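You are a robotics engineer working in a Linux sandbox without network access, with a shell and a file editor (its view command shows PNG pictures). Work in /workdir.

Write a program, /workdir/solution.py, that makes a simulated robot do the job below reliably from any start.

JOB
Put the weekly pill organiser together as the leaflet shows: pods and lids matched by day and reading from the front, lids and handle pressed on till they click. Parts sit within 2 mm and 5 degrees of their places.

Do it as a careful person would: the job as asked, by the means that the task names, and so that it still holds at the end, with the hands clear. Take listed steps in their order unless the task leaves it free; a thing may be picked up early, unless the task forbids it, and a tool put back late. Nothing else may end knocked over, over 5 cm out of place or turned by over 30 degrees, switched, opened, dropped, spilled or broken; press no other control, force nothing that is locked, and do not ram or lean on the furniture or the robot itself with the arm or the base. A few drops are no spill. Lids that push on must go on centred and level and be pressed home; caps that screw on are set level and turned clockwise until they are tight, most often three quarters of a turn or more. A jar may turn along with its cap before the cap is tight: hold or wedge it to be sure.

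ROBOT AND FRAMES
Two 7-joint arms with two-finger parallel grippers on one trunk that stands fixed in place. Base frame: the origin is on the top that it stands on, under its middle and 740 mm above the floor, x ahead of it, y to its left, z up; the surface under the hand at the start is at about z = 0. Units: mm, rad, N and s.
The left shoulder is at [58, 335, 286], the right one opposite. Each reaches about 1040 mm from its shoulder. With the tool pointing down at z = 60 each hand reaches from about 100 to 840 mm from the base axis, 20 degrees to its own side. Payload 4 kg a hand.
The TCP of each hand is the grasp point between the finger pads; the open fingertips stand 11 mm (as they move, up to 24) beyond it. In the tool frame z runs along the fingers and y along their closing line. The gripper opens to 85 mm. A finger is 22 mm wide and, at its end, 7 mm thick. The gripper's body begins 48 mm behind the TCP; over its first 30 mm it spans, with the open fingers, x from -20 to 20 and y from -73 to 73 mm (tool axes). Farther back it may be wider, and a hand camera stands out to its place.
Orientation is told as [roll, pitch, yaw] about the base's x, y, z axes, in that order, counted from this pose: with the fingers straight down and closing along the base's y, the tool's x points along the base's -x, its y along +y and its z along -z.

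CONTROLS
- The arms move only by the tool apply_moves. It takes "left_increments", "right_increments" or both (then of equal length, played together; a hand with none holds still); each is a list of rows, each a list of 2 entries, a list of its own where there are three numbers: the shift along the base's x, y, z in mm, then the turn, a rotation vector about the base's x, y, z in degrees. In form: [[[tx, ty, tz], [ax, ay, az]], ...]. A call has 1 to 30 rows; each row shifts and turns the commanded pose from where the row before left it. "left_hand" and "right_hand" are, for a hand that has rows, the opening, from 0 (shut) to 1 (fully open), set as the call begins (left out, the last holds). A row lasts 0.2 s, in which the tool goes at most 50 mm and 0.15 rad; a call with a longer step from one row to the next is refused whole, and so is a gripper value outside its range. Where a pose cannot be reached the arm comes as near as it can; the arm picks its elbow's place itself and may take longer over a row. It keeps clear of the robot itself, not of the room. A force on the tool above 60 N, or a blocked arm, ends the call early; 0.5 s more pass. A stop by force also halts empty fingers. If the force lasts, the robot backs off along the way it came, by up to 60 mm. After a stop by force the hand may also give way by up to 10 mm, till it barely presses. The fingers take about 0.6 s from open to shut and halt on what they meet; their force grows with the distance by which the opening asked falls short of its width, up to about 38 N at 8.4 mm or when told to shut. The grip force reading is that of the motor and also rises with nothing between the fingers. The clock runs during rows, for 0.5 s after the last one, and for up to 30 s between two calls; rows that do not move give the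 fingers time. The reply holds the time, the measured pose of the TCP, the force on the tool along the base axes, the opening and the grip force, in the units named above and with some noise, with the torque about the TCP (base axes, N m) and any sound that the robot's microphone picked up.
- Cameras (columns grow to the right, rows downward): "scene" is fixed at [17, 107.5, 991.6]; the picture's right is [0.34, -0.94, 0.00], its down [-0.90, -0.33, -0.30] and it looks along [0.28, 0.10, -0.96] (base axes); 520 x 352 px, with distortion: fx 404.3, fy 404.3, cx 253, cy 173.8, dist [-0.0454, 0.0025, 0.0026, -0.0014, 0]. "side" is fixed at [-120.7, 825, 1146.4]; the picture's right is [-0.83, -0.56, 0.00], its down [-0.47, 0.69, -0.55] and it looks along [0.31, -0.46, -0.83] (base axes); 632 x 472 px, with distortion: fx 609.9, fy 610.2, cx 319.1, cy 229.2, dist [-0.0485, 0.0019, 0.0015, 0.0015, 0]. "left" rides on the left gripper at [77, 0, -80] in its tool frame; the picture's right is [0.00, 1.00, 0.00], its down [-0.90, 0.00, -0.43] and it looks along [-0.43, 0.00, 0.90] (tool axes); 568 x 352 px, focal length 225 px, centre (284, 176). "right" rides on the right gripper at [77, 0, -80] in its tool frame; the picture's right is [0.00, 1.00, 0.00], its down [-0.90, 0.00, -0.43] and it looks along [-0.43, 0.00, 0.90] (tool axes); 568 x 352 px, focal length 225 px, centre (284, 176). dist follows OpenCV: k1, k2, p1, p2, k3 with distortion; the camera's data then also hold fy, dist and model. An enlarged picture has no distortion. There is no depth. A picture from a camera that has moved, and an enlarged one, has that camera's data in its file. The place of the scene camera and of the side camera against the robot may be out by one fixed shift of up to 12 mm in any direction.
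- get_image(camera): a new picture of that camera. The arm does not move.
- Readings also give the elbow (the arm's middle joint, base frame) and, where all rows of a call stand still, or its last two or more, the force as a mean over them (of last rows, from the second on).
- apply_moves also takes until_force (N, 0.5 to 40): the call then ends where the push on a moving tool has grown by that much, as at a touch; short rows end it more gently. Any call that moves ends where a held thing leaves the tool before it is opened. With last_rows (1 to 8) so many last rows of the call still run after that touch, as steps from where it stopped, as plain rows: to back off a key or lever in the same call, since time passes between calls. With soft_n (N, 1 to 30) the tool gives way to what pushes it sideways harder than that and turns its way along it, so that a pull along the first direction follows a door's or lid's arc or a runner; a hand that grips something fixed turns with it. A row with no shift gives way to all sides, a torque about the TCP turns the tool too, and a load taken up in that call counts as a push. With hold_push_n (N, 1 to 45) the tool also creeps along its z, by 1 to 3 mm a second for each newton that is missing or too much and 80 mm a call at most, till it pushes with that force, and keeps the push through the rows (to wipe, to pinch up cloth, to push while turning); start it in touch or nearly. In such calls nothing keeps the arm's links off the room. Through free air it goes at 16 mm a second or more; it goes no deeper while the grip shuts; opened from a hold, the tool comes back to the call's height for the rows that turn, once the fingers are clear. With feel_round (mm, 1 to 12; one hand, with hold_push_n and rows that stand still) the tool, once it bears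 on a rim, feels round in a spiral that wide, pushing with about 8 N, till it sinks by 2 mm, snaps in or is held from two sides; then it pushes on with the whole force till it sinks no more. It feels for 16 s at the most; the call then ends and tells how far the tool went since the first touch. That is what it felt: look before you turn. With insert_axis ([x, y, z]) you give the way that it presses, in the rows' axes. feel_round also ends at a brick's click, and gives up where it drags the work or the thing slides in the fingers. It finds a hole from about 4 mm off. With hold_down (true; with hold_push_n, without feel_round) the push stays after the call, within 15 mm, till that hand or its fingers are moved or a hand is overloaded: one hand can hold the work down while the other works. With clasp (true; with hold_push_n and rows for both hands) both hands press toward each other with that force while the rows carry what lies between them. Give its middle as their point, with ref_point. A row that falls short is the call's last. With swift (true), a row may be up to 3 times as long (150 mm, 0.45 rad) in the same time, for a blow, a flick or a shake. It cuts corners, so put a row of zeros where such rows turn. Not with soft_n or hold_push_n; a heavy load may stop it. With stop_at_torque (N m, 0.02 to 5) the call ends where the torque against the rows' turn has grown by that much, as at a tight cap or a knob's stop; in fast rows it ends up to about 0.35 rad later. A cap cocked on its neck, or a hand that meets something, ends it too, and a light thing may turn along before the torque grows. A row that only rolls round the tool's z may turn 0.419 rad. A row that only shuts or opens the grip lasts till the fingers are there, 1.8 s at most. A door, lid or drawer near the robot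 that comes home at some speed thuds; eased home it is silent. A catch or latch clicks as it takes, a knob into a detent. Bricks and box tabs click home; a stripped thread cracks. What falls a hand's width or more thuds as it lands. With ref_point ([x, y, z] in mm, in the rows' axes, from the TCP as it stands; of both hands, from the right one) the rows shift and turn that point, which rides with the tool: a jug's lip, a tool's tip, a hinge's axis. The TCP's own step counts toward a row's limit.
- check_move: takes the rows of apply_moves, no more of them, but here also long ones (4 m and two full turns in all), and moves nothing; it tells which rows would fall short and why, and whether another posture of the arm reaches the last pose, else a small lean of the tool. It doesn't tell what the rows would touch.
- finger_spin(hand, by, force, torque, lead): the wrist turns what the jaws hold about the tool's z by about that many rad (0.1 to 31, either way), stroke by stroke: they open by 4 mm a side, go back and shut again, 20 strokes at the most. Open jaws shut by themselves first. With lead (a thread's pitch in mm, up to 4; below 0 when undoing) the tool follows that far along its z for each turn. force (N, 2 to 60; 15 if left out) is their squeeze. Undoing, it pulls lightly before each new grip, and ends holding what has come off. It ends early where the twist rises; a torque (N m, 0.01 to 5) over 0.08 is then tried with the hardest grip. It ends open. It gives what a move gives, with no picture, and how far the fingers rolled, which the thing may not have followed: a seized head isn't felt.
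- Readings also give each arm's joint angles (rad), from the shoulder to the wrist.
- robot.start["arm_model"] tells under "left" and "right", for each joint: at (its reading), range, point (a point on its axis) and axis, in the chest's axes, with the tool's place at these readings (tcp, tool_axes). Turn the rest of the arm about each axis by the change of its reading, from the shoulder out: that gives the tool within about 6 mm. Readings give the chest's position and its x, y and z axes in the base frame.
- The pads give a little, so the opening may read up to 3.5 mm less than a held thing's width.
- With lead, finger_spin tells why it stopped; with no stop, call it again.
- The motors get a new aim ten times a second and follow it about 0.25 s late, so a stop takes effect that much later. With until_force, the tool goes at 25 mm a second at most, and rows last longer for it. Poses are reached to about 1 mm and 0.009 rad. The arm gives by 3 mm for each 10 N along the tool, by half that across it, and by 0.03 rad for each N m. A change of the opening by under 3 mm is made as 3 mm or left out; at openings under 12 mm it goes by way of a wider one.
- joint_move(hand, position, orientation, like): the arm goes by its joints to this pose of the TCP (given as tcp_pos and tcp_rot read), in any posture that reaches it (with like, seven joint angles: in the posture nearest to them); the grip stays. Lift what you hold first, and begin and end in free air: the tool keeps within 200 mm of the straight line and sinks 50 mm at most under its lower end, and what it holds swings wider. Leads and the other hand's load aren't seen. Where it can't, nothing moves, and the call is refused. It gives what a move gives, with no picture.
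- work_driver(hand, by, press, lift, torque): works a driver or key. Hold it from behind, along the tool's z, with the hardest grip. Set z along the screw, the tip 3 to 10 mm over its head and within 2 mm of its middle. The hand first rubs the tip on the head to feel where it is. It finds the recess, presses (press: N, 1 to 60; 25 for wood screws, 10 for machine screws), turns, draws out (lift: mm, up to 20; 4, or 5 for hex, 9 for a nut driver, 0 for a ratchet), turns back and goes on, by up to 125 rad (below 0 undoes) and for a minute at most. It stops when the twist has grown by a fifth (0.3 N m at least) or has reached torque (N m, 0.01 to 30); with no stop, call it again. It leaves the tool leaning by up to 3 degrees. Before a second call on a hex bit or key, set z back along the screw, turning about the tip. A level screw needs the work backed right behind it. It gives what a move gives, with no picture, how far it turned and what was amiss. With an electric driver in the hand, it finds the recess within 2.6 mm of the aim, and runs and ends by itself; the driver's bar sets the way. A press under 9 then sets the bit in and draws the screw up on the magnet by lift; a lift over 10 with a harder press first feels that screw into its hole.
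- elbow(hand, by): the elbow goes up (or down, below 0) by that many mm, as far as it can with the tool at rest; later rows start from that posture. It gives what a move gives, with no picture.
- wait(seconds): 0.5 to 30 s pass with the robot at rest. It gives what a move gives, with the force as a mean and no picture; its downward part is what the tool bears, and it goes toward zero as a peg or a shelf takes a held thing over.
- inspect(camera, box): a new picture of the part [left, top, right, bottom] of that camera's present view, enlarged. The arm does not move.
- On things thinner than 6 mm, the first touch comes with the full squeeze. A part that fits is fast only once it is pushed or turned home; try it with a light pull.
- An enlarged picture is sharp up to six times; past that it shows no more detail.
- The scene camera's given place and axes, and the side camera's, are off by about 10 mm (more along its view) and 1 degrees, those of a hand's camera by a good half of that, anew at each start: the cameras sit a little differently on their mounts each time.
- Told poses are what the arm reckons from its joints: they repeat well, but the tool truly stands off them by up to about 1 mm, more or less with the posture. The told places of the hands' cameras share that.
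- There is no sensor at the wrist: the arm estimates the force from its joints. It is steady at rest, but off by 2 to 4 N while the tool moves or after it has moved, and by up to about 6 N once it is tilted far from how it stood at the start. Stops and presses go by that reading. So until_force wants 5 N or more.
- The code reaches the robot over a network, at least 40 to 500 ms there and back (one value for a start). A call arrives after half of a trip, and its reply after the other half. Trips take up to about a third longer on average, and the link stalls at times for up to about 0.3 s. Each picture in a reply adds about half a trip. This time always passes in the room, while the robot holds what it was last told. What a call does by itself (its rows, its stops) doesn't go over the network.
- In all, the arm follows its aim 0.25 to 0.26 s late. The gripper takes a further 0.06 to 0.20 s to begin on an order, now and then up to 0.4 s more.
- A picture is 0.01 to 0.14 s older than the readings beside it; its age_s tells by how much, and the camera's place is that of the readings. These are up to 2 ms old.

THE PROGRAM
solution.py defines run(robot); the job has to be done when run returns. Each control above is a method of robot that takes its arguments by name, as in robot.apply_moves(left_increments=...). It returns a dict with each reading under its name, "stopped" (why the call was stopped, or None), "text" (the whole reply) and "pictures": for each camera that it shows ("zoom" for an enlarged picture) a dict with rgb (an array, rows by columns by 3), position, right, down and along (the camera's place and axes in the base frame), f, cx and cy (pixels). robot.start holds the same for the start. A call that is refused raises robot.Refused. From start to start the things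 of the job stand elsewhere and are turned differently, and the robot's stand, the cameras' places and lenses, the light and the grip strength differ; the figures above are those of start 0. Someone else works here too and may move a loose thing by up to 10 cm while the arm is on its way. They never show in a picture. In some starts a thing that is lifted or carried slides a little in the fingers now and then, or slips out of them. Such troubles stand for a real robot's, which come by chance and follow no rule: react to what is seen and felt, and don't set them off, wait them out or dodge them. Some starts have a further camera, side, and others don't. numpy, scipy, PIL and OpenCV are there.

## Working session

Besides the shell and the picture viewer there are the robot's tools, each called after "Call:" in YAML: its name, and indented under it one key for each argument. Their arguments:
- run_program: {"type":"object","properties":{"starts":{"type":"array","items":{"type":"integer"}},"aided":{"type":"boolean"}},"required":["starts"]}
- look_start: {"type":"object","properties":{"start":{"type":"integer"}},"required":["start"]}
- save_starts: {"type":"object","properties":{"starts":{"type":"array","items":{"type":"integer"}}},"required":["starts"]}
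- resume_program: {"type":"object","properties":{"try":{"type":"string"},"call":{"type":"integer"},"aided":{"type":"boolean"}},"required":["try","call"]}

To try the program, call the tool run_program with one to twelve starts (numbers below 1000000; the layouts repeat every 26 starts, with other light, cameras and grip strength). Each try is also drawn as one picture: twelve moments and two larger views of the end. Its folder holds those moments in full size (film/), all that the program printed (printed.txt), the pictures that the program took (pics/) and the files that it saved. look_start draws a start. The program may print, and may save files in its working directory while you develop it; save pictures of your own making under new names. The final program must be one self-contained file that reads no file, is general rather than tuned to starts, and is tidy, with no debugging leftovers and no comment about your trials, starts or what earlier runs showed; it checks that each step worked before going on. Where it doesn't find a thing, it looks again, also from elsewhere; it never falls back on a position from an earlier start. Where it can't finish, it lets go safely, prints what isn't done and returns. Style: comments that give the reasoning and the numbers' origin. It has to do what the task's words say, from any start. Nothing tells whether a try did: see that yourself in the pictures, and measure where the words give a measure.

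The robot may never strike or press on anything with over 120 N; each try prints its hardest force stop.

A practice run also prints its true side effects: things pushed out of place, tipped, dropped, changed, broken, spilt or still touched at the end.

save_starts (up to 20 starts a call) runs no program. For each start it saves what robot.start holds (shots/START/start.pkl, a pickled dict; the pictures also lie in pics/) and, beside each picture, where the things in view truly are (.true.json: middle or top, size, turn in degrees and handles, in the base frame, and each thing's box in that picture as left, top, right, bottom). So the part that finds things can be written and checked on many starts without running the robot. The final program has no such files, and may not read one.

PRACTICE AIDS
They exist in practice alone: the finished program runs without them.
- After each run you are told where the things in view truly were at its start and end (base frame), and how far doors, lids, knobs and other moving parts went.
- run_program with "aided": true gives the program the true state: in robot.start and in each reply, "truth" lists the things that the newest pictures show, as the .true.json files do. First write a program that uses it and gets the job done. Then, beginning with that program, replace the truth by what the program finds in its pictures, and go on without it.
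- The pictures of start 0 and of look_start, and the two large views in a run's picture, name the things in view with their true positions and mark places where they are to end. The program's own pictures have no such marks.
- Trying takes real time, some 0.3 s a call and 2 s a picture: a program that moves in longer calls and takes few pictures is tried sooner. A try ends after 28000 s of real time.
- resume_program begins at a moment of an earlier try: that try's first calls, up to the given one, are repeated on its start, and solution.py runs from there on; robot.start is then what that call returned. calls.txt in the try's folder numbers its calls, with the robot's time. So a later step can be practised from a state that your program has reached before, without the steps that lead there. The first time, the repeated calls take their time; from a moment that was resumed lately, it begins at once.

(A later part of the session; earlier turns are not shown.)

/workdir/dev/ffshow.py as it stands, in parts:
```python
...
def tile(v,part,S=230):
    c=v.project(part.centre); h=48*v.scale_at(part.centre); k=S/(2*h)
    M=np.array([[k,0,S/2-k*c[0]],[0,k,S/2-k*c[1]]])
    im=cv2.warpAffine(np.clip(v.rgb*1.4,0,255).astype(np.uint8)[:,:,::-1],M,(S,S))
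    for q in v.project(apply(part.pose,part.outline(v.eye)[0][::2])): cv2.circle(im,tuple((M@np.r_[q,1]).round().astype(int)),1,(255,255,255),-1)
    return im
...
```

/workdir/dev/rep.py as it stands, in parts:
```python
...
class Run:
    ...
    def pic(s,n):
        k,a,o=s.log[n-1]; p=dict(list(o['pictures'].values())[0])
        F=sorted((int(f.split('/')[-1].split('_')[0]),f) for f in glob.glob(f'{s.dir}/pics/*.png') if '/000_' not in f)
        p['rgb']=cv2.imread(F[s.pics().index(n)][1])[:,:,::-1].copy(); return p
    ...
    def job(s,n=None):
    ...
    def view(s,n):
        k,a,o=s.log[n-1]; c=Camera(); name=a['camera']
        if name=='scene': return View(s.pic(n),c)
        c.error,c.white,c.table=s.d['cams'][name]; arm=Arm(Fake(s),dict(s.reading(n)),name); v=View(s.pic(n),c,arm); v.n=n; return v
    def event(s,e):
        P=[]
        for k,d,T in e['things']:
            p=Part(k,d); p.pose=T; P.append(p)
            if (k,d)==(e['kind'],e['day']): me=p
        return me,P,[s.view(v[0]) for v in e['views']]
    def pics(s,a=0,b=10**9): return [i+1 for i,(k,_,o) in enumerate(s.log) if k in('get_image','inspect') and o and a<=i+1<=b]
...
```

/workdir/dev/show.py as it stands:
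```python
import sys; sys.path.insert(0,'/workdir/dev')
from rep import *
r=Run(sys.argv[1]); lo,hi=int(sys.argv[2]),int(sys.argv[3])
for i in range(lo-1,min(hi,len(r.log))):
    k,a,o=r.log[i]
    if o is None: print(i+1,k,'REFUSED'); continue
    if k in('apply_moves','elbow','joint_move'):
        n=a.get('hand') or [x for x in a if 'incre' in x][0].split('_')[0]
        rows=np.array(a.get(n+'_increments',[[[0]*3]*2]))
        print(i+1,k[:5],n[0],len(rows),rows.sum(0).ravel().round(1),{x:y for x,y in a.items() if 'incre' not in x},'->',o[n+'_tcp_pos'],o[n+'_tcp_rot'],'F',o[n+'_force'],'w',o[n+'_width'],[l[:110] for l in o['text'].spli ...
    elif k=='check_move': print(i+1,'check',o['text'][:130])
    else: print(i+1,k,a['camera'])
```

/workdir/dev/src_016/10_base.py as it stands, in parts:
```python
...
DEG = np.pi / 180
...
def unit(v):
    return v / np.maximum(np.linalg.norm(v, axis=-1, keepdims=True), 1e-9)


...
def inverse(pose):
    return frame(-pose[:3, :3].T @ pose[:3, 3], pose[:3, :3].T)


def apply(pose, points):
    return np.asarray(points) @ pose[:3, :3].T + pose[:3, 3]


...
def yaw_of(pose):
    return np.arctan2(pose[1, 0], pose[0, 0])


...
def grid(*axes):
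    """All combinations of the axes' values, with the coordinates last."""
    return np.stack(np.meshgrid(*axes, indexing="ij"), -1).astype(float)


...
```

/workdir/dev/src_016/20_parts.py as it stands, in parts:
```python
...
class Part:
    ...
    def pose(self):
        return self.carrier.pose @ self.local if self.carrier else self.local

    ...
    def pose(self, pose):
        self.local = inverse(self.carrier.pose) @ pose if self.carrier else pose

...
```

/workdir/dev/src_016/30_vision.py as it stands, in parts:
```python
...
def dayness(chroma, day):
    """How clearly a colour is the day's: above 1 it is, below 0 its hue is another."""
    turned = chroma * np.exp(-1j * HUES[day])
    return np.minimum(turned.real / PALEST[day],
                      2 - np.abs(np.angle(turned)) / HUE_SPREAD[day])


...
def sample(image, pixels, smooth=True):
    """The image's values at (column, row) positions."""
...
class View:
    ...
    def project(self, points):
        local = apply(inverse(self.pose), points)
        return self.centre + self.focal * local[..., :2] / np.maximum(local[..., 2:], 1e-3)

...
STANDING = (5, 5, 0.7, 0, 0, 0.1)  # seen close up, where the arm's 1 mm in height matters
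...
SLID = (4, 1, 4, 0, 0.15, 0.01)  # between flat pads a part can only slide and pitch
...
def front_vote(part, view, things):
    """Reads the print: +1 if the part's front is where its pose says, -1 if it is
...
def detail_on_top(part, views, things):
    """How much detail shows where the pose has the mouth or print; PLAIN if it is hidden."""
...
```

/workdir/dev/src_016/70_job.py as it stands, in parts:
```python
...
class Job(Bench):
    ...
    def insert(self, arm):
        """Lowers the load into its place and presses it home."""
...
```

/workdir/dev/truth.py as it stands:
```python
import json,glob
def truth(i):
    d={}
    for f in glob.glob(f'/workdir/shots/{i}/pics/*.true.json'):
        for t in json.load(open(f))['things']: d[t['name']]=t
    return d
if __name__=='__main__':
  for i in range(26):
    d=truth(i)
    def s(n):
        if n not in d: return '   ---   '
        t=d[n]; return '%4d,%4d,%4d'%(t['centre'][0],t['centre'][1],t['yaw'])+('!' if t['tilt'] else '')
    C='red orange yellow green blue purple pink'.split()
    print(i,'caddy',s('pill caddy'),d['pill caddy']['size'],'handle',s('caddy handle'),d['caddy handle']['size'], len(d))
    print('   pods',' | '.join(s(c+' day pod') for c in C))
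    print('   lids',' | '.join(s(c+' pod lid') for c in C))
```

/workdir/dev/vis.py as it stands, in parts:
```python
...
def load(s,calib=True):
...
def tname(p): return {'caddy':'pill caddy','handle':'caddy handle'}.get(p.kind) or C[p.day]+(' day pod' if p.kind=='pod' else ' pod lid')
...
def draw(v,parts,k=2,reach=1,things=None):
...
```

```bash
cd /workdir/dev; grep -v '^$' ../runs/016_start45/printed.txt | tail -14 | cut -c1-150; python3 show.py 016_start45 520 566 | cut -c1-250; cat > /tmp/a.py <<'E'
import sys; sys.path.insert(0,'/workdir/dev')
from rep import *
r=Run('016_start45')
P=r.pics(530,563); print(P)
ims=[r.pic(n)['rgb'][:,:,::-1] for n in P]
tile([cv2.resize(i,(426,264)) for i in ims],'a.png',3)
E
python3 /tmp/a.py
```

```text
   track 540 handle  False 0.4 [-0. -0.  0.] [0. 0. 0.]
handle left 20.0 0 False 833.0
   track 562 handle  False 0.0 [0. 0. 0.] [0. 0. 0.]
handle: the handle is no longer where it was
handle left 8.0 500 [180.  75.] 880.0
   track 601 handle SLID True 0.51 [ 0.21 -2.16 -0.73] [ 0.   -0.46  2.9 ]
handle left 8.0 0 [180.  75.] 948.2
   track 640 handle SLID True 0.69 [-0.11 -1.23  0.08] [-4.73 -0.   -0.04]
handle left 20.0 0 False 990.6
   track 662 handle SLID True 0.74 [-0.01  0.13 -1.38] [-0.    0.47 -0.09]
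   touch handle 1.32 0 [ 0.11 -0.13]
   pressed handle 0.12 1 [0.01 0.27]
The organiser is together.
END {'check_move': 184, 'apply_moves': 339, 'joint_move': 9, 'get_image': 73, 'elbow': 16, 'inspect': 53} cpu 92
520 apply l 30 [-167.8  675.5  198.5    0.6    0.3  158.6] {} -> [144.4, 514.3, 293.6] [0.002, -0.005, -2.101] F [1.4, -1.5, 0.7] w 59.6 []
521 apply l 5 [-30.5 122.8  36.1   0.1  -0.   20.4] {} -> [114.1, 636.3, 328.9] [-0.005, -0.002, -1.749] F [0.6, 0.5, -0.5] w 59.6 []
522 elbow l 1 [0 0 0 0 0 0] {'hand': 'left', 'by': 81.90710517969455} -> [115.0, 636.0, 329.6] [-0.007, 0.0, -1.749] F [0.8, 0.0, 0.3] w 59.6 []
523 joint l 1 [0 0 0 0 0 0] {'hand': 'left', 'position': [115.0, 636.0, 329.6], 'orientation': [-0.007, 0.0, -1.749], 'like': [-1.236, 0, 0, 1.751, 0, 1.368, -0.19]} -> [115.6, 635.8, 329.4] [-0.005, 0.004, -1.749] F [1.0, 0.2, -0.6] w 59.6 []
524 check every row is in reach
525 check every row is in reach
526 apply r 1 [0. 0. 0. 0. 0. 0.] {} -> [297.5, -528.5, 330.5] [0.0, -0.002, 2.442] F [-0.8, 3.0, -1.3] w 59.6 []
527 check every row is in reach
528 check every row is in reach
529 check every row is in reach
530 apply l 2 [-1.7 -0.4  0.6 -0.3 -0.2  0.2] {} -> [113.3, 635.6, 330.2] [0.0, -0.003, -1.749] F [1.1, 0.3, -0.3] w 59.6 []
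531 check every row is in reach
532 check every row is in reach
533 apply r 1 [0. 0. 0. 0. 0. 0.] {} -> [297.5, -528.5, 330.5] [0.0, -0.002, 2.442] F [-0.7, 3.0, -1.3] w 59.6 []
534 check every row is in reach
535 apply l 1 [0. 0. 0. 0. 0. 0.] {'left_hand': 0.35294117647058826} -> [113.3, 635.6, 330.2] [0.0, -0.003, -1.749] F [1.1, 0.4, -0.4] w 29.6 []
536 check every row is in reach
537 apply l 25 [ 261.9 -703.4 -160.     0.    -0.   -80. ] {} -> [374.7, -68.4, 170.0] [-0.006, -0.004, -3.142] F [1.3, 0.1, -1.2] w 29.6 []
538 elbow l 1 [0 0 0 0 0 0] {'hand': 'left', 'by': 97.18601442382158} -> [374.9, -68.5, 170.4] [-0.006, -0.002, -3.142] F [0.9, 0.5, 1.2] w 29.6 []
539 inspect left
540 inspect left
541 check every row is in reach
542 apply l 15 [ 36.3   1.1 -57.1  12.  -16.7 -91.6] {} -> [410.9, -66.7, 113.0] [-0.281, -0.001, 1.527] F [2.0, -0.1, -1.4] w 29.6 []
543 get_image left
544 apply l 3 [  2.9   1.5 -19.8   0.    0.   -0.1] {} -> [413.9, -65.9, 93.1] [-0.281, -0.003, 1.52] F [2.1, -0.6, -0.9] w 29.6 []
545 apply l 8 [  6.7  -0.3 -23.    0.   -0.    0. ] {'until_force': 7} -> [420.0, -65.2, 69.7] [-0.281, -0.003, 1.52] F [2.4, 1.0, 0.2] w 29.6 []
546 apply l 1 [0. 0. 0. 0. 0. 0.] {'left_hand': 0.0} -> [420.0, -65.3, 70.1] [-0.281, -0.002, 1.52] F [2.6, 0.9, 0.6] w 21.6 []
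547 apply l 3 [-11.2   0.6  38.4   0.    0.    0. ] {} -> [409.4, -65.4, 108.7] [-0.281, -0.002, 1.52] F [1.5, 0.2, -1.4] w 21.6 []
548 check every row is in reach
549 apply l 4 [25.4  6.5  3.   0.3 16.3  2.8] {} -> [435.2, -57.9, 111.6] [0.003, 0.002, 1.571] F [-0.1, -0.5, -1.0] w 21.6 []
550 inspect left
551 apply l 4 [ -0.5  -1.3 -24.9   0.2  -0.2  -0.1] {} -> [434.5, -59.8, 86.0] [-0.003, -0.005, 1.572] F [0.1, -0.4, -0.2] w 21.6 []
552 apply l 7 [ -0.   0. -20.  -0.   0.   0.] {'until_force': 7} -> [434.8, -59.6, 71.0] [-0.002, -0.003, 1.572] F [0.7, -1.1, 0.5] w 21.6 ['stopped in row 7 (left hand): the force on the tool changed by as much as was asked; the commanded pose now l
553 apply l 2 [-0.   0.  -4.3 -0.   0.   0. ] {'until_force': 7} -> [434.5, -59.6, 71.0] [-0.003, -0.003, 1.572] F [0.6, -0.9, 0.6] w 21.6 ['stopped in row 2 (left hand): the force on the tool changed by as much as was asked; the commanded pose now l
554 apply l 1 [0. 0. 0. 0. 0. 0.] {'left_hand': 0.37176470588235294} -> [434.5, -59.5, 70.8] [-0.002, -0.002, 1.573] F [0.9, -1.2, 0.1] w 32.0 []
555 apply l 2 [ 0.  -0.1 40.   0.   0.   0. ] {} -> [434.6, -59.9, 111.1] [-0.002, -0.004, 1.573] F [2.4, -0.6, -0.4] w 32.0 []
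556 check every row is in reach
557 check every row is in reach
558 apply l 1 [0. 0. 0. 0. 0. 0.] {'left_hand': 0.35294117647058826} -> [434.5, -59.8, 110.8] [0.0, -0.005, 1.572] F [2.4, -0.7, -0.4] w 29.2 []
559 check every row is in reach
560 apply l 10 [ 8.9 -6.1 59.  -0.1 -0.  60.1] {} -> [443.1, -66.0, 169.9] [-0.004, -0.005, 2.616] F [1.5, 0.5, 0.1] w 29.2 []
561 inspect left
562 inspect left
563 check every row is in reach
564 apply l 10 [ -8.7   5.  -58.    0.   -0.  -59.8] {} -> [434.2, -60.6, 112.9] [-0.002, -0.005, 1.572] F [1.6, -1.0, 0.0] w 29.2 []
565 get_image left
566 get_image left
[539, 540, 543, 550, 561, 562]
```

View /workdir/dev/a.png

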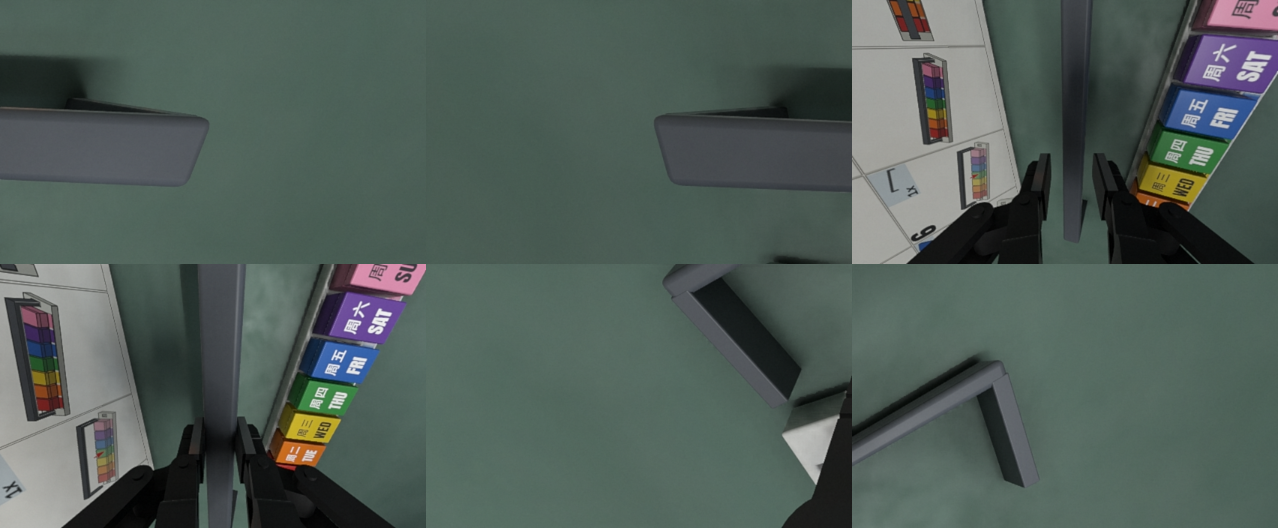

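```bash
cd /workdir/dev; cat > /tmp/a.py <<'E'
import sys; sys.path.insert(0,'/workdir/dev')
from rep import *
r=Run('016_start45')
last=0
for e in r.ev:
    h=[T for k,d,T in e['things'] if k=='handle']
    key=h[0].tobytes() if h else None
    if key!=last: print(e['n'],e['kind'],e['day'],h and (h[0][:3,3],h[0][2,:3]))
    last=key
# where do parts get lost by notice, in all runs
import glob
for d in sorted(glob.glob('/workdir/runs/01[56]_*')):
    r=Run(d.split('/')[-1]); prev=None
    for e in r.ev:
        now={(k,dd) for k,dd,T in e['things']}
        if prev and prev-now: print(d[-11:],e['n'],e['kind'],e['day'],'lost',prev-now)
        prev=now
E
python3 /tmp/a.py
```

```text
64 handle None (array([423.95, -73.1 ,   0.  ]), array([0., 0., 1.]))
95 pod 0 (array([423.84, -73.1 ,   0.89]), array([0., 0., 1.]))
436 lid 5 []
461 lid 6 (array([442.68, -68.77,   5.85]), array([ 0.  , -0.28,  0.96]))
550 handle None (array([434.98, -58.92,  39.71]), array([-0.,  0.,  1.]))
550 handle None (array([434.98, -58.92,  39.71]), array([-0.,  0.,  1.]))
562 handle None (array([434.91, -60.34,   0.  ]), array([0., 0., 1.]))
591 handle None (array([392.69, -63.84,  11.19]), array([0., 1., 0.]))
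594 handle None (array([393.16, -63.88,  11.94]), array([0., 1., 0.]))
601 handle None (array([179.87,  75.29,  49.62]), array([-0.,  1., -0.]))
627 handle None (array([182.05,  75.95,  11.44]), array([0., 1., 0.]))
631 handle None (array([180.55,  74.24,   9.73]), array([0., 1., 0.]))
640 handle None (array([178.65,  73.84,  38.95]), array([0., 0., 1.]))
652 handle None (array([181.29,  74.89,   0.  ]), array([0., 0., 1.]))
655 handle None (array([185.35,  74.86,  -0.32]), array([0., 0., 1.]))
662 handle None (array([328.81, -55.55,  44.4 ]), array([0.01, 0.  , 1.  ]))
662 handle None (array([328.81, -55.55,  44.4 ]), array([0.01, 0.  , 1.  ]))
662 caddy None (array([329.16, -55.62,  44.42]), array([0.01, 0.  , 1.  ]))
015_start45 436 lid 5 lost {('handle', None)}
015_start47 391 lid 1 lost {('handle', None)}
016_start45 436 lid 5 lost {('handle', None)}
```

```bash
cd /workdir/dev; cat > /tmp/a.py <<'E'
import sys; sys.path.insert(0,'/workdir/dev')
from rep import *
ims=[]
for name,n in (('016_start45',436),('015_start47',391)):
    r=Run(name); j=r.job(n-1); v=r.view(n); ims.append(draw(v,[j.parts[-1]],1))
for name,n in (('016_start51',286),('015_start31',285),('016_start41',116),('016_start41',226)):
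    r=Run(name); e=[e for e in r.ev if e['n']==n and not e['ok']][0]; me,P,V=r.event(e); me.pose=e['before']; ims.append(draw(V[0],[me],1,things=P))
tile([cv2.resize(i,(568,352)) for i in ims],'a.png',2)
E
python3 /tmp/a.py
```

```text
(no output)
```

View /workdir/dev/a.png

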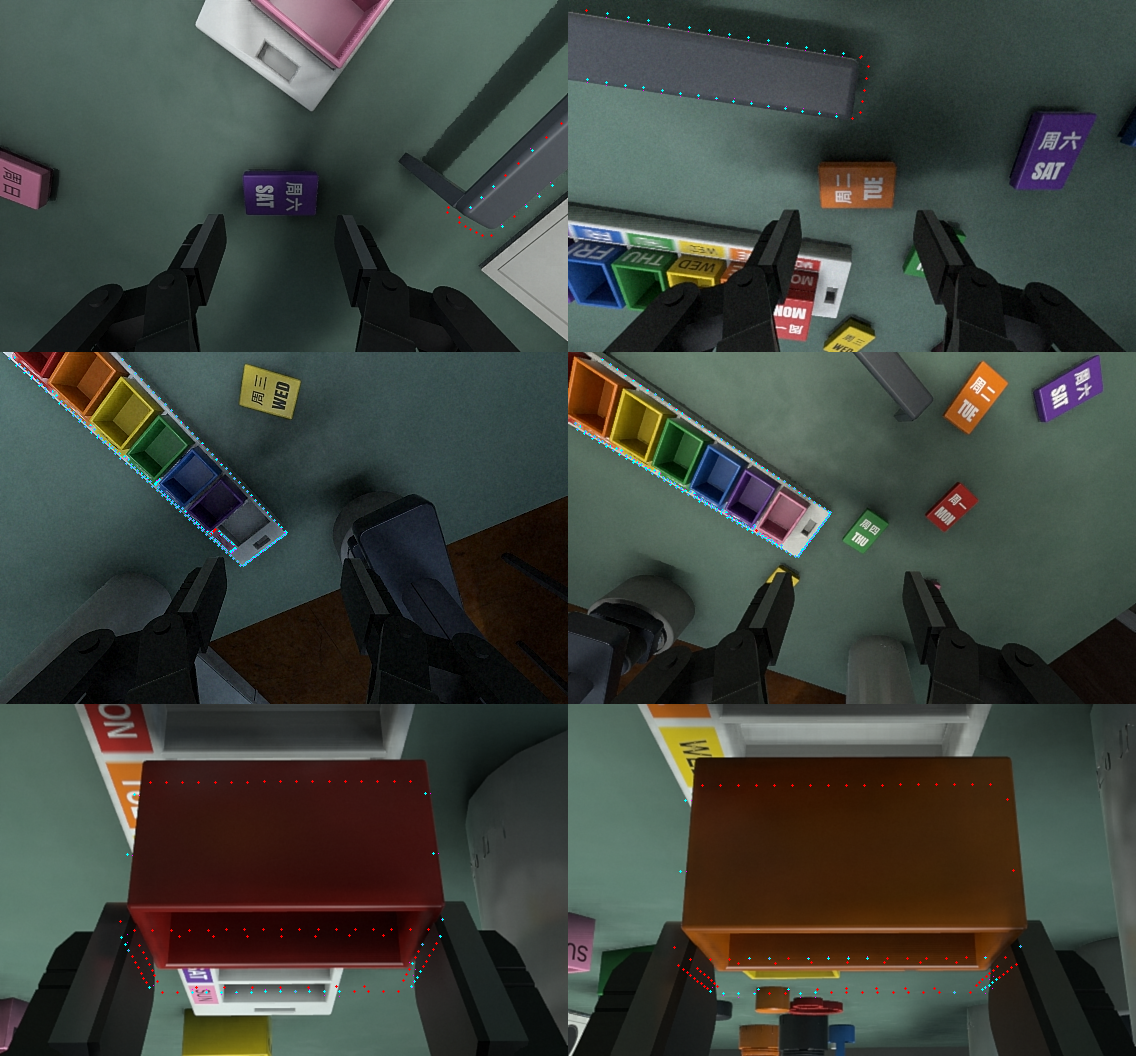

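```bash
cd /workdir/dev; python3 show.py 016_start32 118 142 | cut -c1-290; python3 show.py 016_start40 78 98 | cut -c1-170; cat > /tmp/a.py <<'E'
import sys; sys.path.insert(0,'/workdir/dev')
from rep import *
r=Run('016_start40'); ims=[]
for e in r.ev:
    if e['kind']=='pod' and e['day']==0 and e['n']<122:
        me,P,V=r.event(e); me.pose=e['after']; print(e['n'],e['ok'],e['score'],detail_on_top(me,V,P),front_vote(me,V[0],P)); ims.append(draw(V[0],[me],1,things=P))
tile([cv2.resize(i,(426,264)) for i in ims],'a.png',3)
E
python3 /tmp/a.py
```

```text
118 check every row is in reach
119 apply r 1 [0. 0. 0. 0. 0. 0.] {'right_hand': 0.7058823529411765} -> [365.5, -276.0, 329.7] [-0.001, -0.005, -2.964] F [-0.1, -0.4, 0.9] w 60.1 []
120 check every row is in reach
121 apply r 19 [-109.9  372.8 -251.4  -44.9   23.6   74.4] {} -> [254.6, 96.5, 78.1] [-0.007, -0.792, -1.564] F [3.1, 2.0, 1.3] w 60.1 []
122 get_image right
123 apply r 3 [ -1.5   0.8 -20.   -0.    0.   -0.3] {} -> [253.4, 97.0, 57.9] [-0.007, -0.793, -1.574] F [0.9, 1.7, 0.4] w 60.1 []
124 apply r 7 [  0.   0. -20.  -0.   0.   0.] {'until_force': 7} -> [253.6, 97.5, 37.0] [-0.007, -0.794, -1.574] F [3.1, 3.6, -0.3] w 60.1 []
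125 apply r 1 [0. 0. 0. 0. 0. 0.] {'right_hand': 0.0} -> [253.6, 97.6, 37.4] [-0.007, -0.792, -1.574] F [3.2, 3.7, -0.1] w 50.0 []
126 apply r 3 [ 0.  0. 40.  0.  0.  0.] {} -> [253.4, 97.0, 77.5] [-0.007, -0.792, -1.574] F [3.1, 1.9, -0.7] w 50.0 []
127 apply r 2 [ 0.5  0.2  1.1  0.4 -0.3  0.1] {} -> [254.4, 97.7, 78.3] [-0.002, -0.78, -1.579] F [1.2, 4.8, 2.2] w 50.0 []
128 check every row is in reach
129 apply r 5 [-107.4  -80.4    3.9   -0.     0.     0.1] {} -> [146.4, 16.9, 82.6] [0.0, -0.787, -1.574] F [2.4, 2.8, 1.5] w 50.0 []
130 get_image right
131 inspect right
132 apply r 5 [  0.5  -0.4 -18.1  -0.4   0.   -0. ] {} -> [146.9, 16.6, 64.3] [0.0, -0.789, -1.574] F [2.7, 2.8, 2.0] w 50.0 []
133 apply r 9 [  0.   0. -25.   0.   0.   0.] {'until_force': 7} -> [147.0, 17.2, 42.3] [-0.006, -0.792, -1.569] F [3.3, 2.5, 2.6] w 50.0 ['stopped in row 9 (right hand): the force on the tool changed by as much as was asked; the commanded pose now l']
134 apply r 1 [ 0.   0.  -2.9  0.   0.   0. ] {'until_force': 7} -> [147.0, 17.3, 42.2] [-0.007, -0.794, -1.569] F [3.1, 1.6, 9.0] w 50.0 []
135 apply r 1 [0. 0. 0. 0. 0. 0.] {'right_hand': 0.7058823529411765} -> [147.0, 17.4, 42.2] [-0.005, -0.792, -1.569] F [3.1, 2.5, 1.5] w 59.6 []
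136 apply r 2 [ 0.2 28.5 28.1  0.   0.   0. ] {} -> [147.0, 31.9, 55.8] [-0.005, -0.792, -1.569] F [2.7, 1.7, 1.8] w 59.6 []
137 apply r 2 [ 0.2 13.  11.7 -0.1 -0.2 -0.2] {} -> [147.1, 31.6, 55.7] [-0.005, -0.792, -1.569] F [2.8, 1.8, 1.8] w 59.6 []
138 check right hand would fall short: row 1 (row 1: the arm would meet the other arm; short by 21.0 mm and 0.0 rad; another posture of the 
139 check every row is in reach
140 apply r 15 [ 42.7 -77.4 114.3  45.2 -21.5 -54.4] {} -> [190.7, -44.8, 170.5] [0.002, 0.002, -2.625] F [0.4, -0.6, 0.3] w 60.1 []
141 get_image right
142 inspect right
78 check every row is in reach
79 apply r 30 [  81.1  -37.5   81.4    0.    -0.  -205.7] {} -> [306.3, 302.0, 156.5] [0.0, 0.002, -2.545] F [1.3, -0.8, 0.5] w 85.2 []
80 apply r 6 [ 13.5  -6.3  13.6   0.    0.  -34.3] {} -> [320.3, 295.3, 169.8] [0.003, 0.003, 3.142] F [0.6, -1.1, -1.1] w 85.2 []
81 inspect right
82 check every row is in reach
83 apply r 14 [   8.2 -470.5  160.2    0.1    0.2   30. ] {} -> [327.6, -175.5, 330.3] [-0.007, 0.002, -2.616] F [0.7, 2.0, 1.1] w 85.2 []
84 check every row is in reach
85 apply l 7 [  83.5  -72.3 -160.1    0.2   -0.1  -39.8] {} -> [380.1, 456.7, 170.1] [0.002, 0.005, 3.14] F [0.4, 0.5, -0.2] w 85.2 []
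86 inspect left
87 check every row is in reach
88 apply l 4 [69.5 70.   0.   0.   0.  -0. ] {} -> [450.3, 526.9, 169.6] [0.002, 0.0, -3.136] F [-1.7, -1.0, -0.2] w 85.2 []
89 inspect left
90 check every row is in reach
91 apply l 4 [89.7 69.8  0.   0.  -0.   0. ] {} -> [539.8, 596.7, 169.6] [0.002, 0.0, -3.136] F [-0.5, -1.0, -0.3] w 85.2 []
92 inspect left
93 check every row is in reach
94 apply l 10 [ -23.1 -155.3    0.     0.    -0.   -30. ] {} -> [516.9, 441.8, 169.6] [0.0, 0.0, 2.62] F [-1.2, -1.2, 1.4] w 85.2 []
95 inspect left
96 get_image left
97 check every row is in reach
98 apply l 6 [-138.   81.   30.   -0.    0.   -0.] {} -> [378.5, 522.6, 199.9] [0.002, 0.003, 2.618] F [2.0, -1.1, -1.1] w 85.2 []
81 True 0.9095744680851063 0.0902733 0
86 True 0.9148936170212766 0.084014915 0
89 True 0.9148936170212766 0.08425459 0
92 True 0.9139682168617432 0.08136269 0
95 True 0.9148936170212766 0.1012989 0
119 True 0.9148936170212766 0.078045495 1
```

View /workdir/dev/a.png

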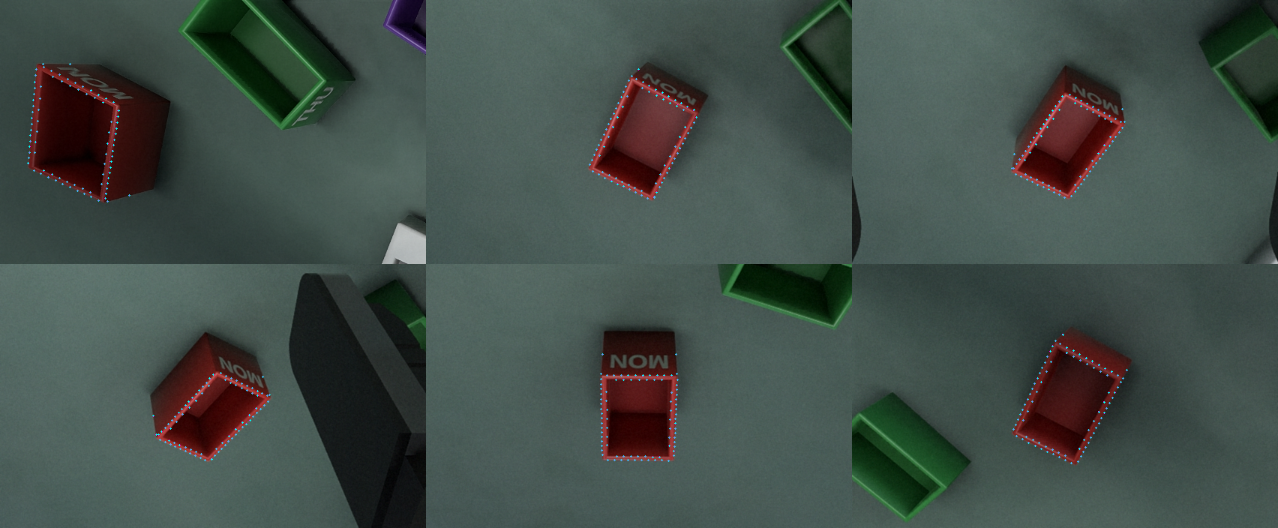

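```bash
cd /workdir/dev; cat > readstat.py <<'E'
import sys; sys.path.insert(0,'/workdir/dev')
from rep import *
from truth import truth
import glob
def one(d):
    r=Run(d.split('/')[-1]); out=[]; tr=truth(r.s%26); taken=set()
    for e in r.ev:
        key=e['kind'],e['day']
        if e['day'] is None or not e['ok'] or tuple(e['sizes'])!=STANDING: 
            if tuple(e['sizes'])==SLID: taken.add(key)
            continue
        if r.log[e['n']-1][0]!='inspect': continue
        me,P,V=r.event(e); me.pose=e['after']; v=V[0]
        cad=[p for p in P if p.kind=='caddy']
        if key in taken:
            if me.pose[2,3]<3.5: continue
            yaw=yaw_of(cad[0].pose)
        else:
            if tname(me) not in tr: continue
            yaw=tr[tname(me)]['yaw']*DEG
        right=np.cos(yaw-yaw_of(me.pose))>0
        toward = unit(apply(inverse(me.pose), v.eye))
        if me.kind=='pod':
            pts=apply(me.pose,grid(np.arange(-12, 12, 0.25), [25 * np.sign(toward[1])],np.arange(15, 23, 0.25)).reshape(96,-1,3))
            px=v.project(pts); own=(dayness(2*sample(v.chroma,px,False),me.day)>0.5).mean(); wall=sample(v.rgb,px)
            st=cv2.GaussianBlur(wall, (0, 0), 4, sigmaY=2)- cv2.GaussianBlur(wall, (0, 0), 4, sigmaY=8)
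            c=np.abs(st).max(-1).mean() / wall.max(-1).mean()
            out.append(('pod',me.day,(toward[1]<0)==right,own,c,front_vote(me,v,P)*(2*right-1),d[-11:],e['n']))
        else:
            pts=apply(me.pose,grid(np.arange(-7, 7, 0.25), np.linspace(-21, 21, 170), [13]).reshape(56,-1,3))
            px=v.project(pts); own=(dayness(2*sample(v.chroma,px,False),me.day)>0.5).mean(); top=sample(v.rgb,px); ink=[]
            for half in np.split(top, 2, axis=1):
                bare = np.linspace(half[:, :8].mean(1), half[:, -8:].mean(1), 85, axis=1)
                ink.append(np.abs(half - bare)[:, 14:70].max(-1).mean())
            out.append(('lid',me.day,True,own,(ink[0]/ink[1])**(2*right-1),front_vote(me,v,P)*(2*right-1),d[-11:],e['n']))
    return out
from multiprocessing import Pool
with Pool(2) as p: R=sum(p.map(one,sorted(glob.glob('/workdir/runs/'+sys.argv[1]+'_*'))),[])
for kind,front in (('pod',True),('pod',False),('lid',True)):
    for day in range(7):
        A=np.array([x[3:6] for x in R if x[:3]==(kind,day,front)])
        print(kind,front,day,len(A),'own',np.sort(A[:,0])[:2],'c',np.sort(A[:,1])[[0,1,-2,-1]]*(100 if kind=='pod' else 1),'zero',(A[:,2]==0).sum(),'wrong',(A[:,2]<0).sum())
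print([x for x in R if x[5]<0])
E
OMP_NUM_THREADS=1 python3 readstat.py '01[56]'
```

```text
pod True 0 28 own [0.28 0.36] c [12.28 12.64 18.63 19.24] zero 17 wrong 0
pod True 1 22 own [0.56 0.61] c [11.12 11.64 20.54 21.37] zero 1 wrong 0
pod True 2 16 own [0.98 1.  ] c [13.75 13.76 17.42 18.82] zero 0 wrong 0
pod True 3 25 own [0.66 0.73] c [16.69 17.47 22.83 23.33] zero 0 wrong 0
pod True 4 22 own [0.6  0.65] c [11.42 11.64 18.11 18.53] zero 0 wrong 0
pod True 5 19 own [0.58 0.61] c [13.4  13.57 18.79 20.66] zero 1 wrong 0
pod True 6 25 own [0.58 0.76] c [13.96 14.25 21.47 21.77] zero 1 wrong 0
pod False 0 37 own [1. 1.] c [0.47 0.53 1.67 1.94] zero 0 wrong 0
pod False 1 27 own [1. 1.] c [0.67 0.73 1.74 2.13] zero 0 wrong 0
pod False 2 31 own [1. 1.] c [0.5  0.57 1.75 1.77] zero 0 wrong 0
pod False 3 22 own [1. 1.] c [0.63 0.67 1.49 1.8 ] zero 0 wrong 0
pod False 4 25 own [1. 1.] c [0.64 0.7  1.59 1.94] zero 0 wrong 0
pod False 5 27 own [1. 1.] c [0.56 0.62 1.83 1.94] zero 0 wrong 0
pod False 6 21 own [1. 1.] c [0.47 0.57 1.29 1.33] zero 0 wrong 0
lid True 0 24 own [0.77 0.77] c [1.59 1.86 2.59 2.7 ] zero 0 wrong 0
lid True 1 23 own [0.76 0.77] c [1.5  1.53 2.1  3.23] zero 0 wrong 0
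lid True 2 23 own [0.85 0.86] c [1.75 1.77 2.39 2.51] zero 0 wrong 0
lid True 3 31 own [0.67 0.68] c [0.98 0.99 1.79 1.84] zero 5 wrong 0
lid True 4 23 own [0.72 0.72] c [1.28 1.54 2.1  2.77] zero 0 wrong 0
lid True 5 26 own [0.74 0.75] c [1.4  1.52 2.45 2.75] zero 0 wrong 0
lid True 6 24 own [0.69 0.77] c [1.68 1.7  2.34 2.35] zero 0 wrong 0
[]
```

```bash
cd /workdir/dev; sed -i "s/d\[-11:\],e\['n'\]))$/d[-11:],e['n'],None if me.kind=='pod' else (top if right else top[::-1,::-1])))/" readstat.py; cat >> readstat.py <<'E'
pickle.dump([x for x in R if x[0]=='lid'],open('/tmp/lids.pkl','wb'))
E
sed -i 's/np.arange(-7, 7, 0.25), np.linspace(-21, 21, 170), \[13\]).reshape(56/np.arange(-14, 14, 0.25), np.linspace(-21, 21, 170), [13]).reshape(112/; s/np.split(top, 2/np.split(top[28:84], 2/' readstat.py
OMP_NUM_THREADS=1 python3 readstat.py '01[12456]' | grep lid; cat > /tmp/a.py <<'E'
import sys; sys.path.insert(0,'/workdir/dev')
from rep import *
L=pickle.load(open('/tmp/lids.pkl','rb'))
L.sort(key=lambda x:x[4]); S=L[:14]+[[x for x in L if x[1]==d][-1] for d in range(7)]
print([(round(float(x[4]),2),x[6],x[7]) for x in S])
tile([x[8][:,::-1,::-1].transpose(1,0,2).astype(np.uint8) for x in S],'a.png',7)
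E
python3 /tmp/a.py
```

```text
lid True 0 38 own [0.78 0.8 ] c [0.46 1.59 2.73 2.88] zero 0 wrong 1
lid True 1 35 own [0.84 0.85] c [0.42 1.39 2.77 3.23] zero 0 wrong 1
lid True 2 34 own [0.88 0.89] c [1.75 1.77 2.51 2.68] zero 0 wrong 0
lid True 3 45 own [0.76 0.77] c [0.98 0.99 1.93 2.09] zero 8 wrong 0
lid True 4 32 own [0.83 0.83] c [1.28 1.33 2.33 2.77] zero 0 wrong 0
lid True 5 35 own [0.8  0.83] c [1.4  1.48 2.45 2.75] zero 0 wrong 0
lid True 6 33 own [0.73 0.83] c [1.68 1.7  2.34 2.35] zero 0 wrong 0
[('pod', 1, np.True_, np.float64(1.0), np.float32(0.015844261), np.int64(-1), '014_start12', 349, None), ('lid', 0, True, np.float64(0.8273634453781512), np.float64(0.45916905999183655), np.int64(-1), '014_start15', 602, array([[[ 72.97,  21.62,  18.97],
        [ 97.68,  26.75,  24.68]]], shape=(112, 170, 3), dtype=float32)), ('lid', 1, True, np.float64(0.868014705882353), np.float64(0.423745356591637), np.int64(-1), '014_start15', 814, array([[[237.  , 146.  ,  90.  ],
[(0.42, '014_start15', 814), (0.46, '014_start15', 602), (0.98, '016_start51', 420), (0.99, '016_start38', 404), (1.06, '012_start18', 391), (1.14, '015_start45', 373), (1.15, '015_start49', 426), (1.16, '016_start45', 373), (1.18, '/012_start3', 458), (1.2, '014_start12', 814), (1.2, '015_start46', 500), (1.21, '015_start39', 445), (1.23, '015_start48', 368), (1.25, '014_start11', 707), (2.88, '012_start14', 310), (3.23, '016_start37', 366), (2.68, '/012_start3', 408), (2.09, '/011_start8', 344), (2.77, '016_start37', 438), (2.75, '016_start37', 462), (2.35, '016_start41', 744)]
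```

View /workdir/dev/a.png

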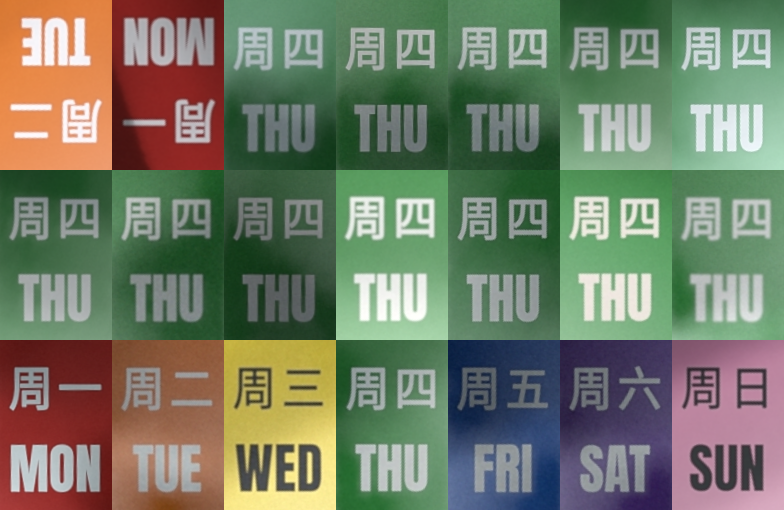

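```bash
cd /workdir/dev; cat > /tmp/a.py <<'E'
import sys; sys.path.insert(0,'/workdir/dev')
from rep import *
L=[x for x in pickle.load(open('/tmp/lids.pkl','rb')) if x[4]>0.6]
def feats(top):
    F=[]
    for half in np.split(top[12:100],2,axis=1):
        bare = np.linspace(half[:, :8].mean(1), half[:, -8:].mean(1), 85, axis=1)
        ink=np.abs(half-bare)[:,8:77].max(-1)
        ink=cv2.GaussianBlur(ink.astype(np.float32),(0,0),1.5)
        gx,gy=np.gradient(ink)
        g=cv2.GaussianBlur(half,(0,0),1.5); ax,ay=np.gradient(g,axis=(0,1))
        F.append([ink.mean()/np.percentile(ink,95),(gx**2).sum()/(gy**2).sum(),ink.sum()/abs(gy).sum(),(ax**2).sum()/(ay**2).sum(), np.sqrt((ax**2).mean())/g.max(-1).mean()*100])
    return np.r_[np.divide(*F)[:4],F[0][3],F[1][3],F[0][4],F[1][4]]
for d in range(7):
    A=np.array([feats(x[8]) for x in L if x[1]==d]); print(d,A.min(0),A.max(0))
E
python3 /tmp/a.py
```

```text
0 [1.63 1.79 2.21 1.76 0.77 0.44 1.92 1.65] [2.09 3.23 2.92 3.56 2.23 0.76 6.36 4.84]
1 [1.15 3.2  1.87 2.97 1.3  0.41 1.77 1.59] [1.45 4.12 2.7  3.99 2.05 0.61 4.27 2.89]
2 [1.22 3.13 1.68 3.91 2.22 0.46 6.19 2.54] [1.74 5.83 3.25 5.51 2.69 0.62 8.26 4.16]
3 [0.98 1.9  1.74 2.01 2.1  1.   3.11 2.38] [1.16 2.88 2.3  2.98 3.29 1.18 7.16 6.33]
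4 [0.97 2.1  1.96 2.59 1.75 0.68 2.87 3.18] [1.23 3.73 2.51 3.38 2.46 0.79 5.94 5.36]
5 [1.1  1.74 1.54 1.76 1.61 0.88 3.1  2.83] [1.3  2.16 2.23 2.22 2.04 1.01 6.32 6.39]
6 [1.   2.19 1.55 2.32 2.41 0.98 5.58 3.05] [1.33 2.74 2.27 2.76 2.92 1.2  7.66 5.26]
```

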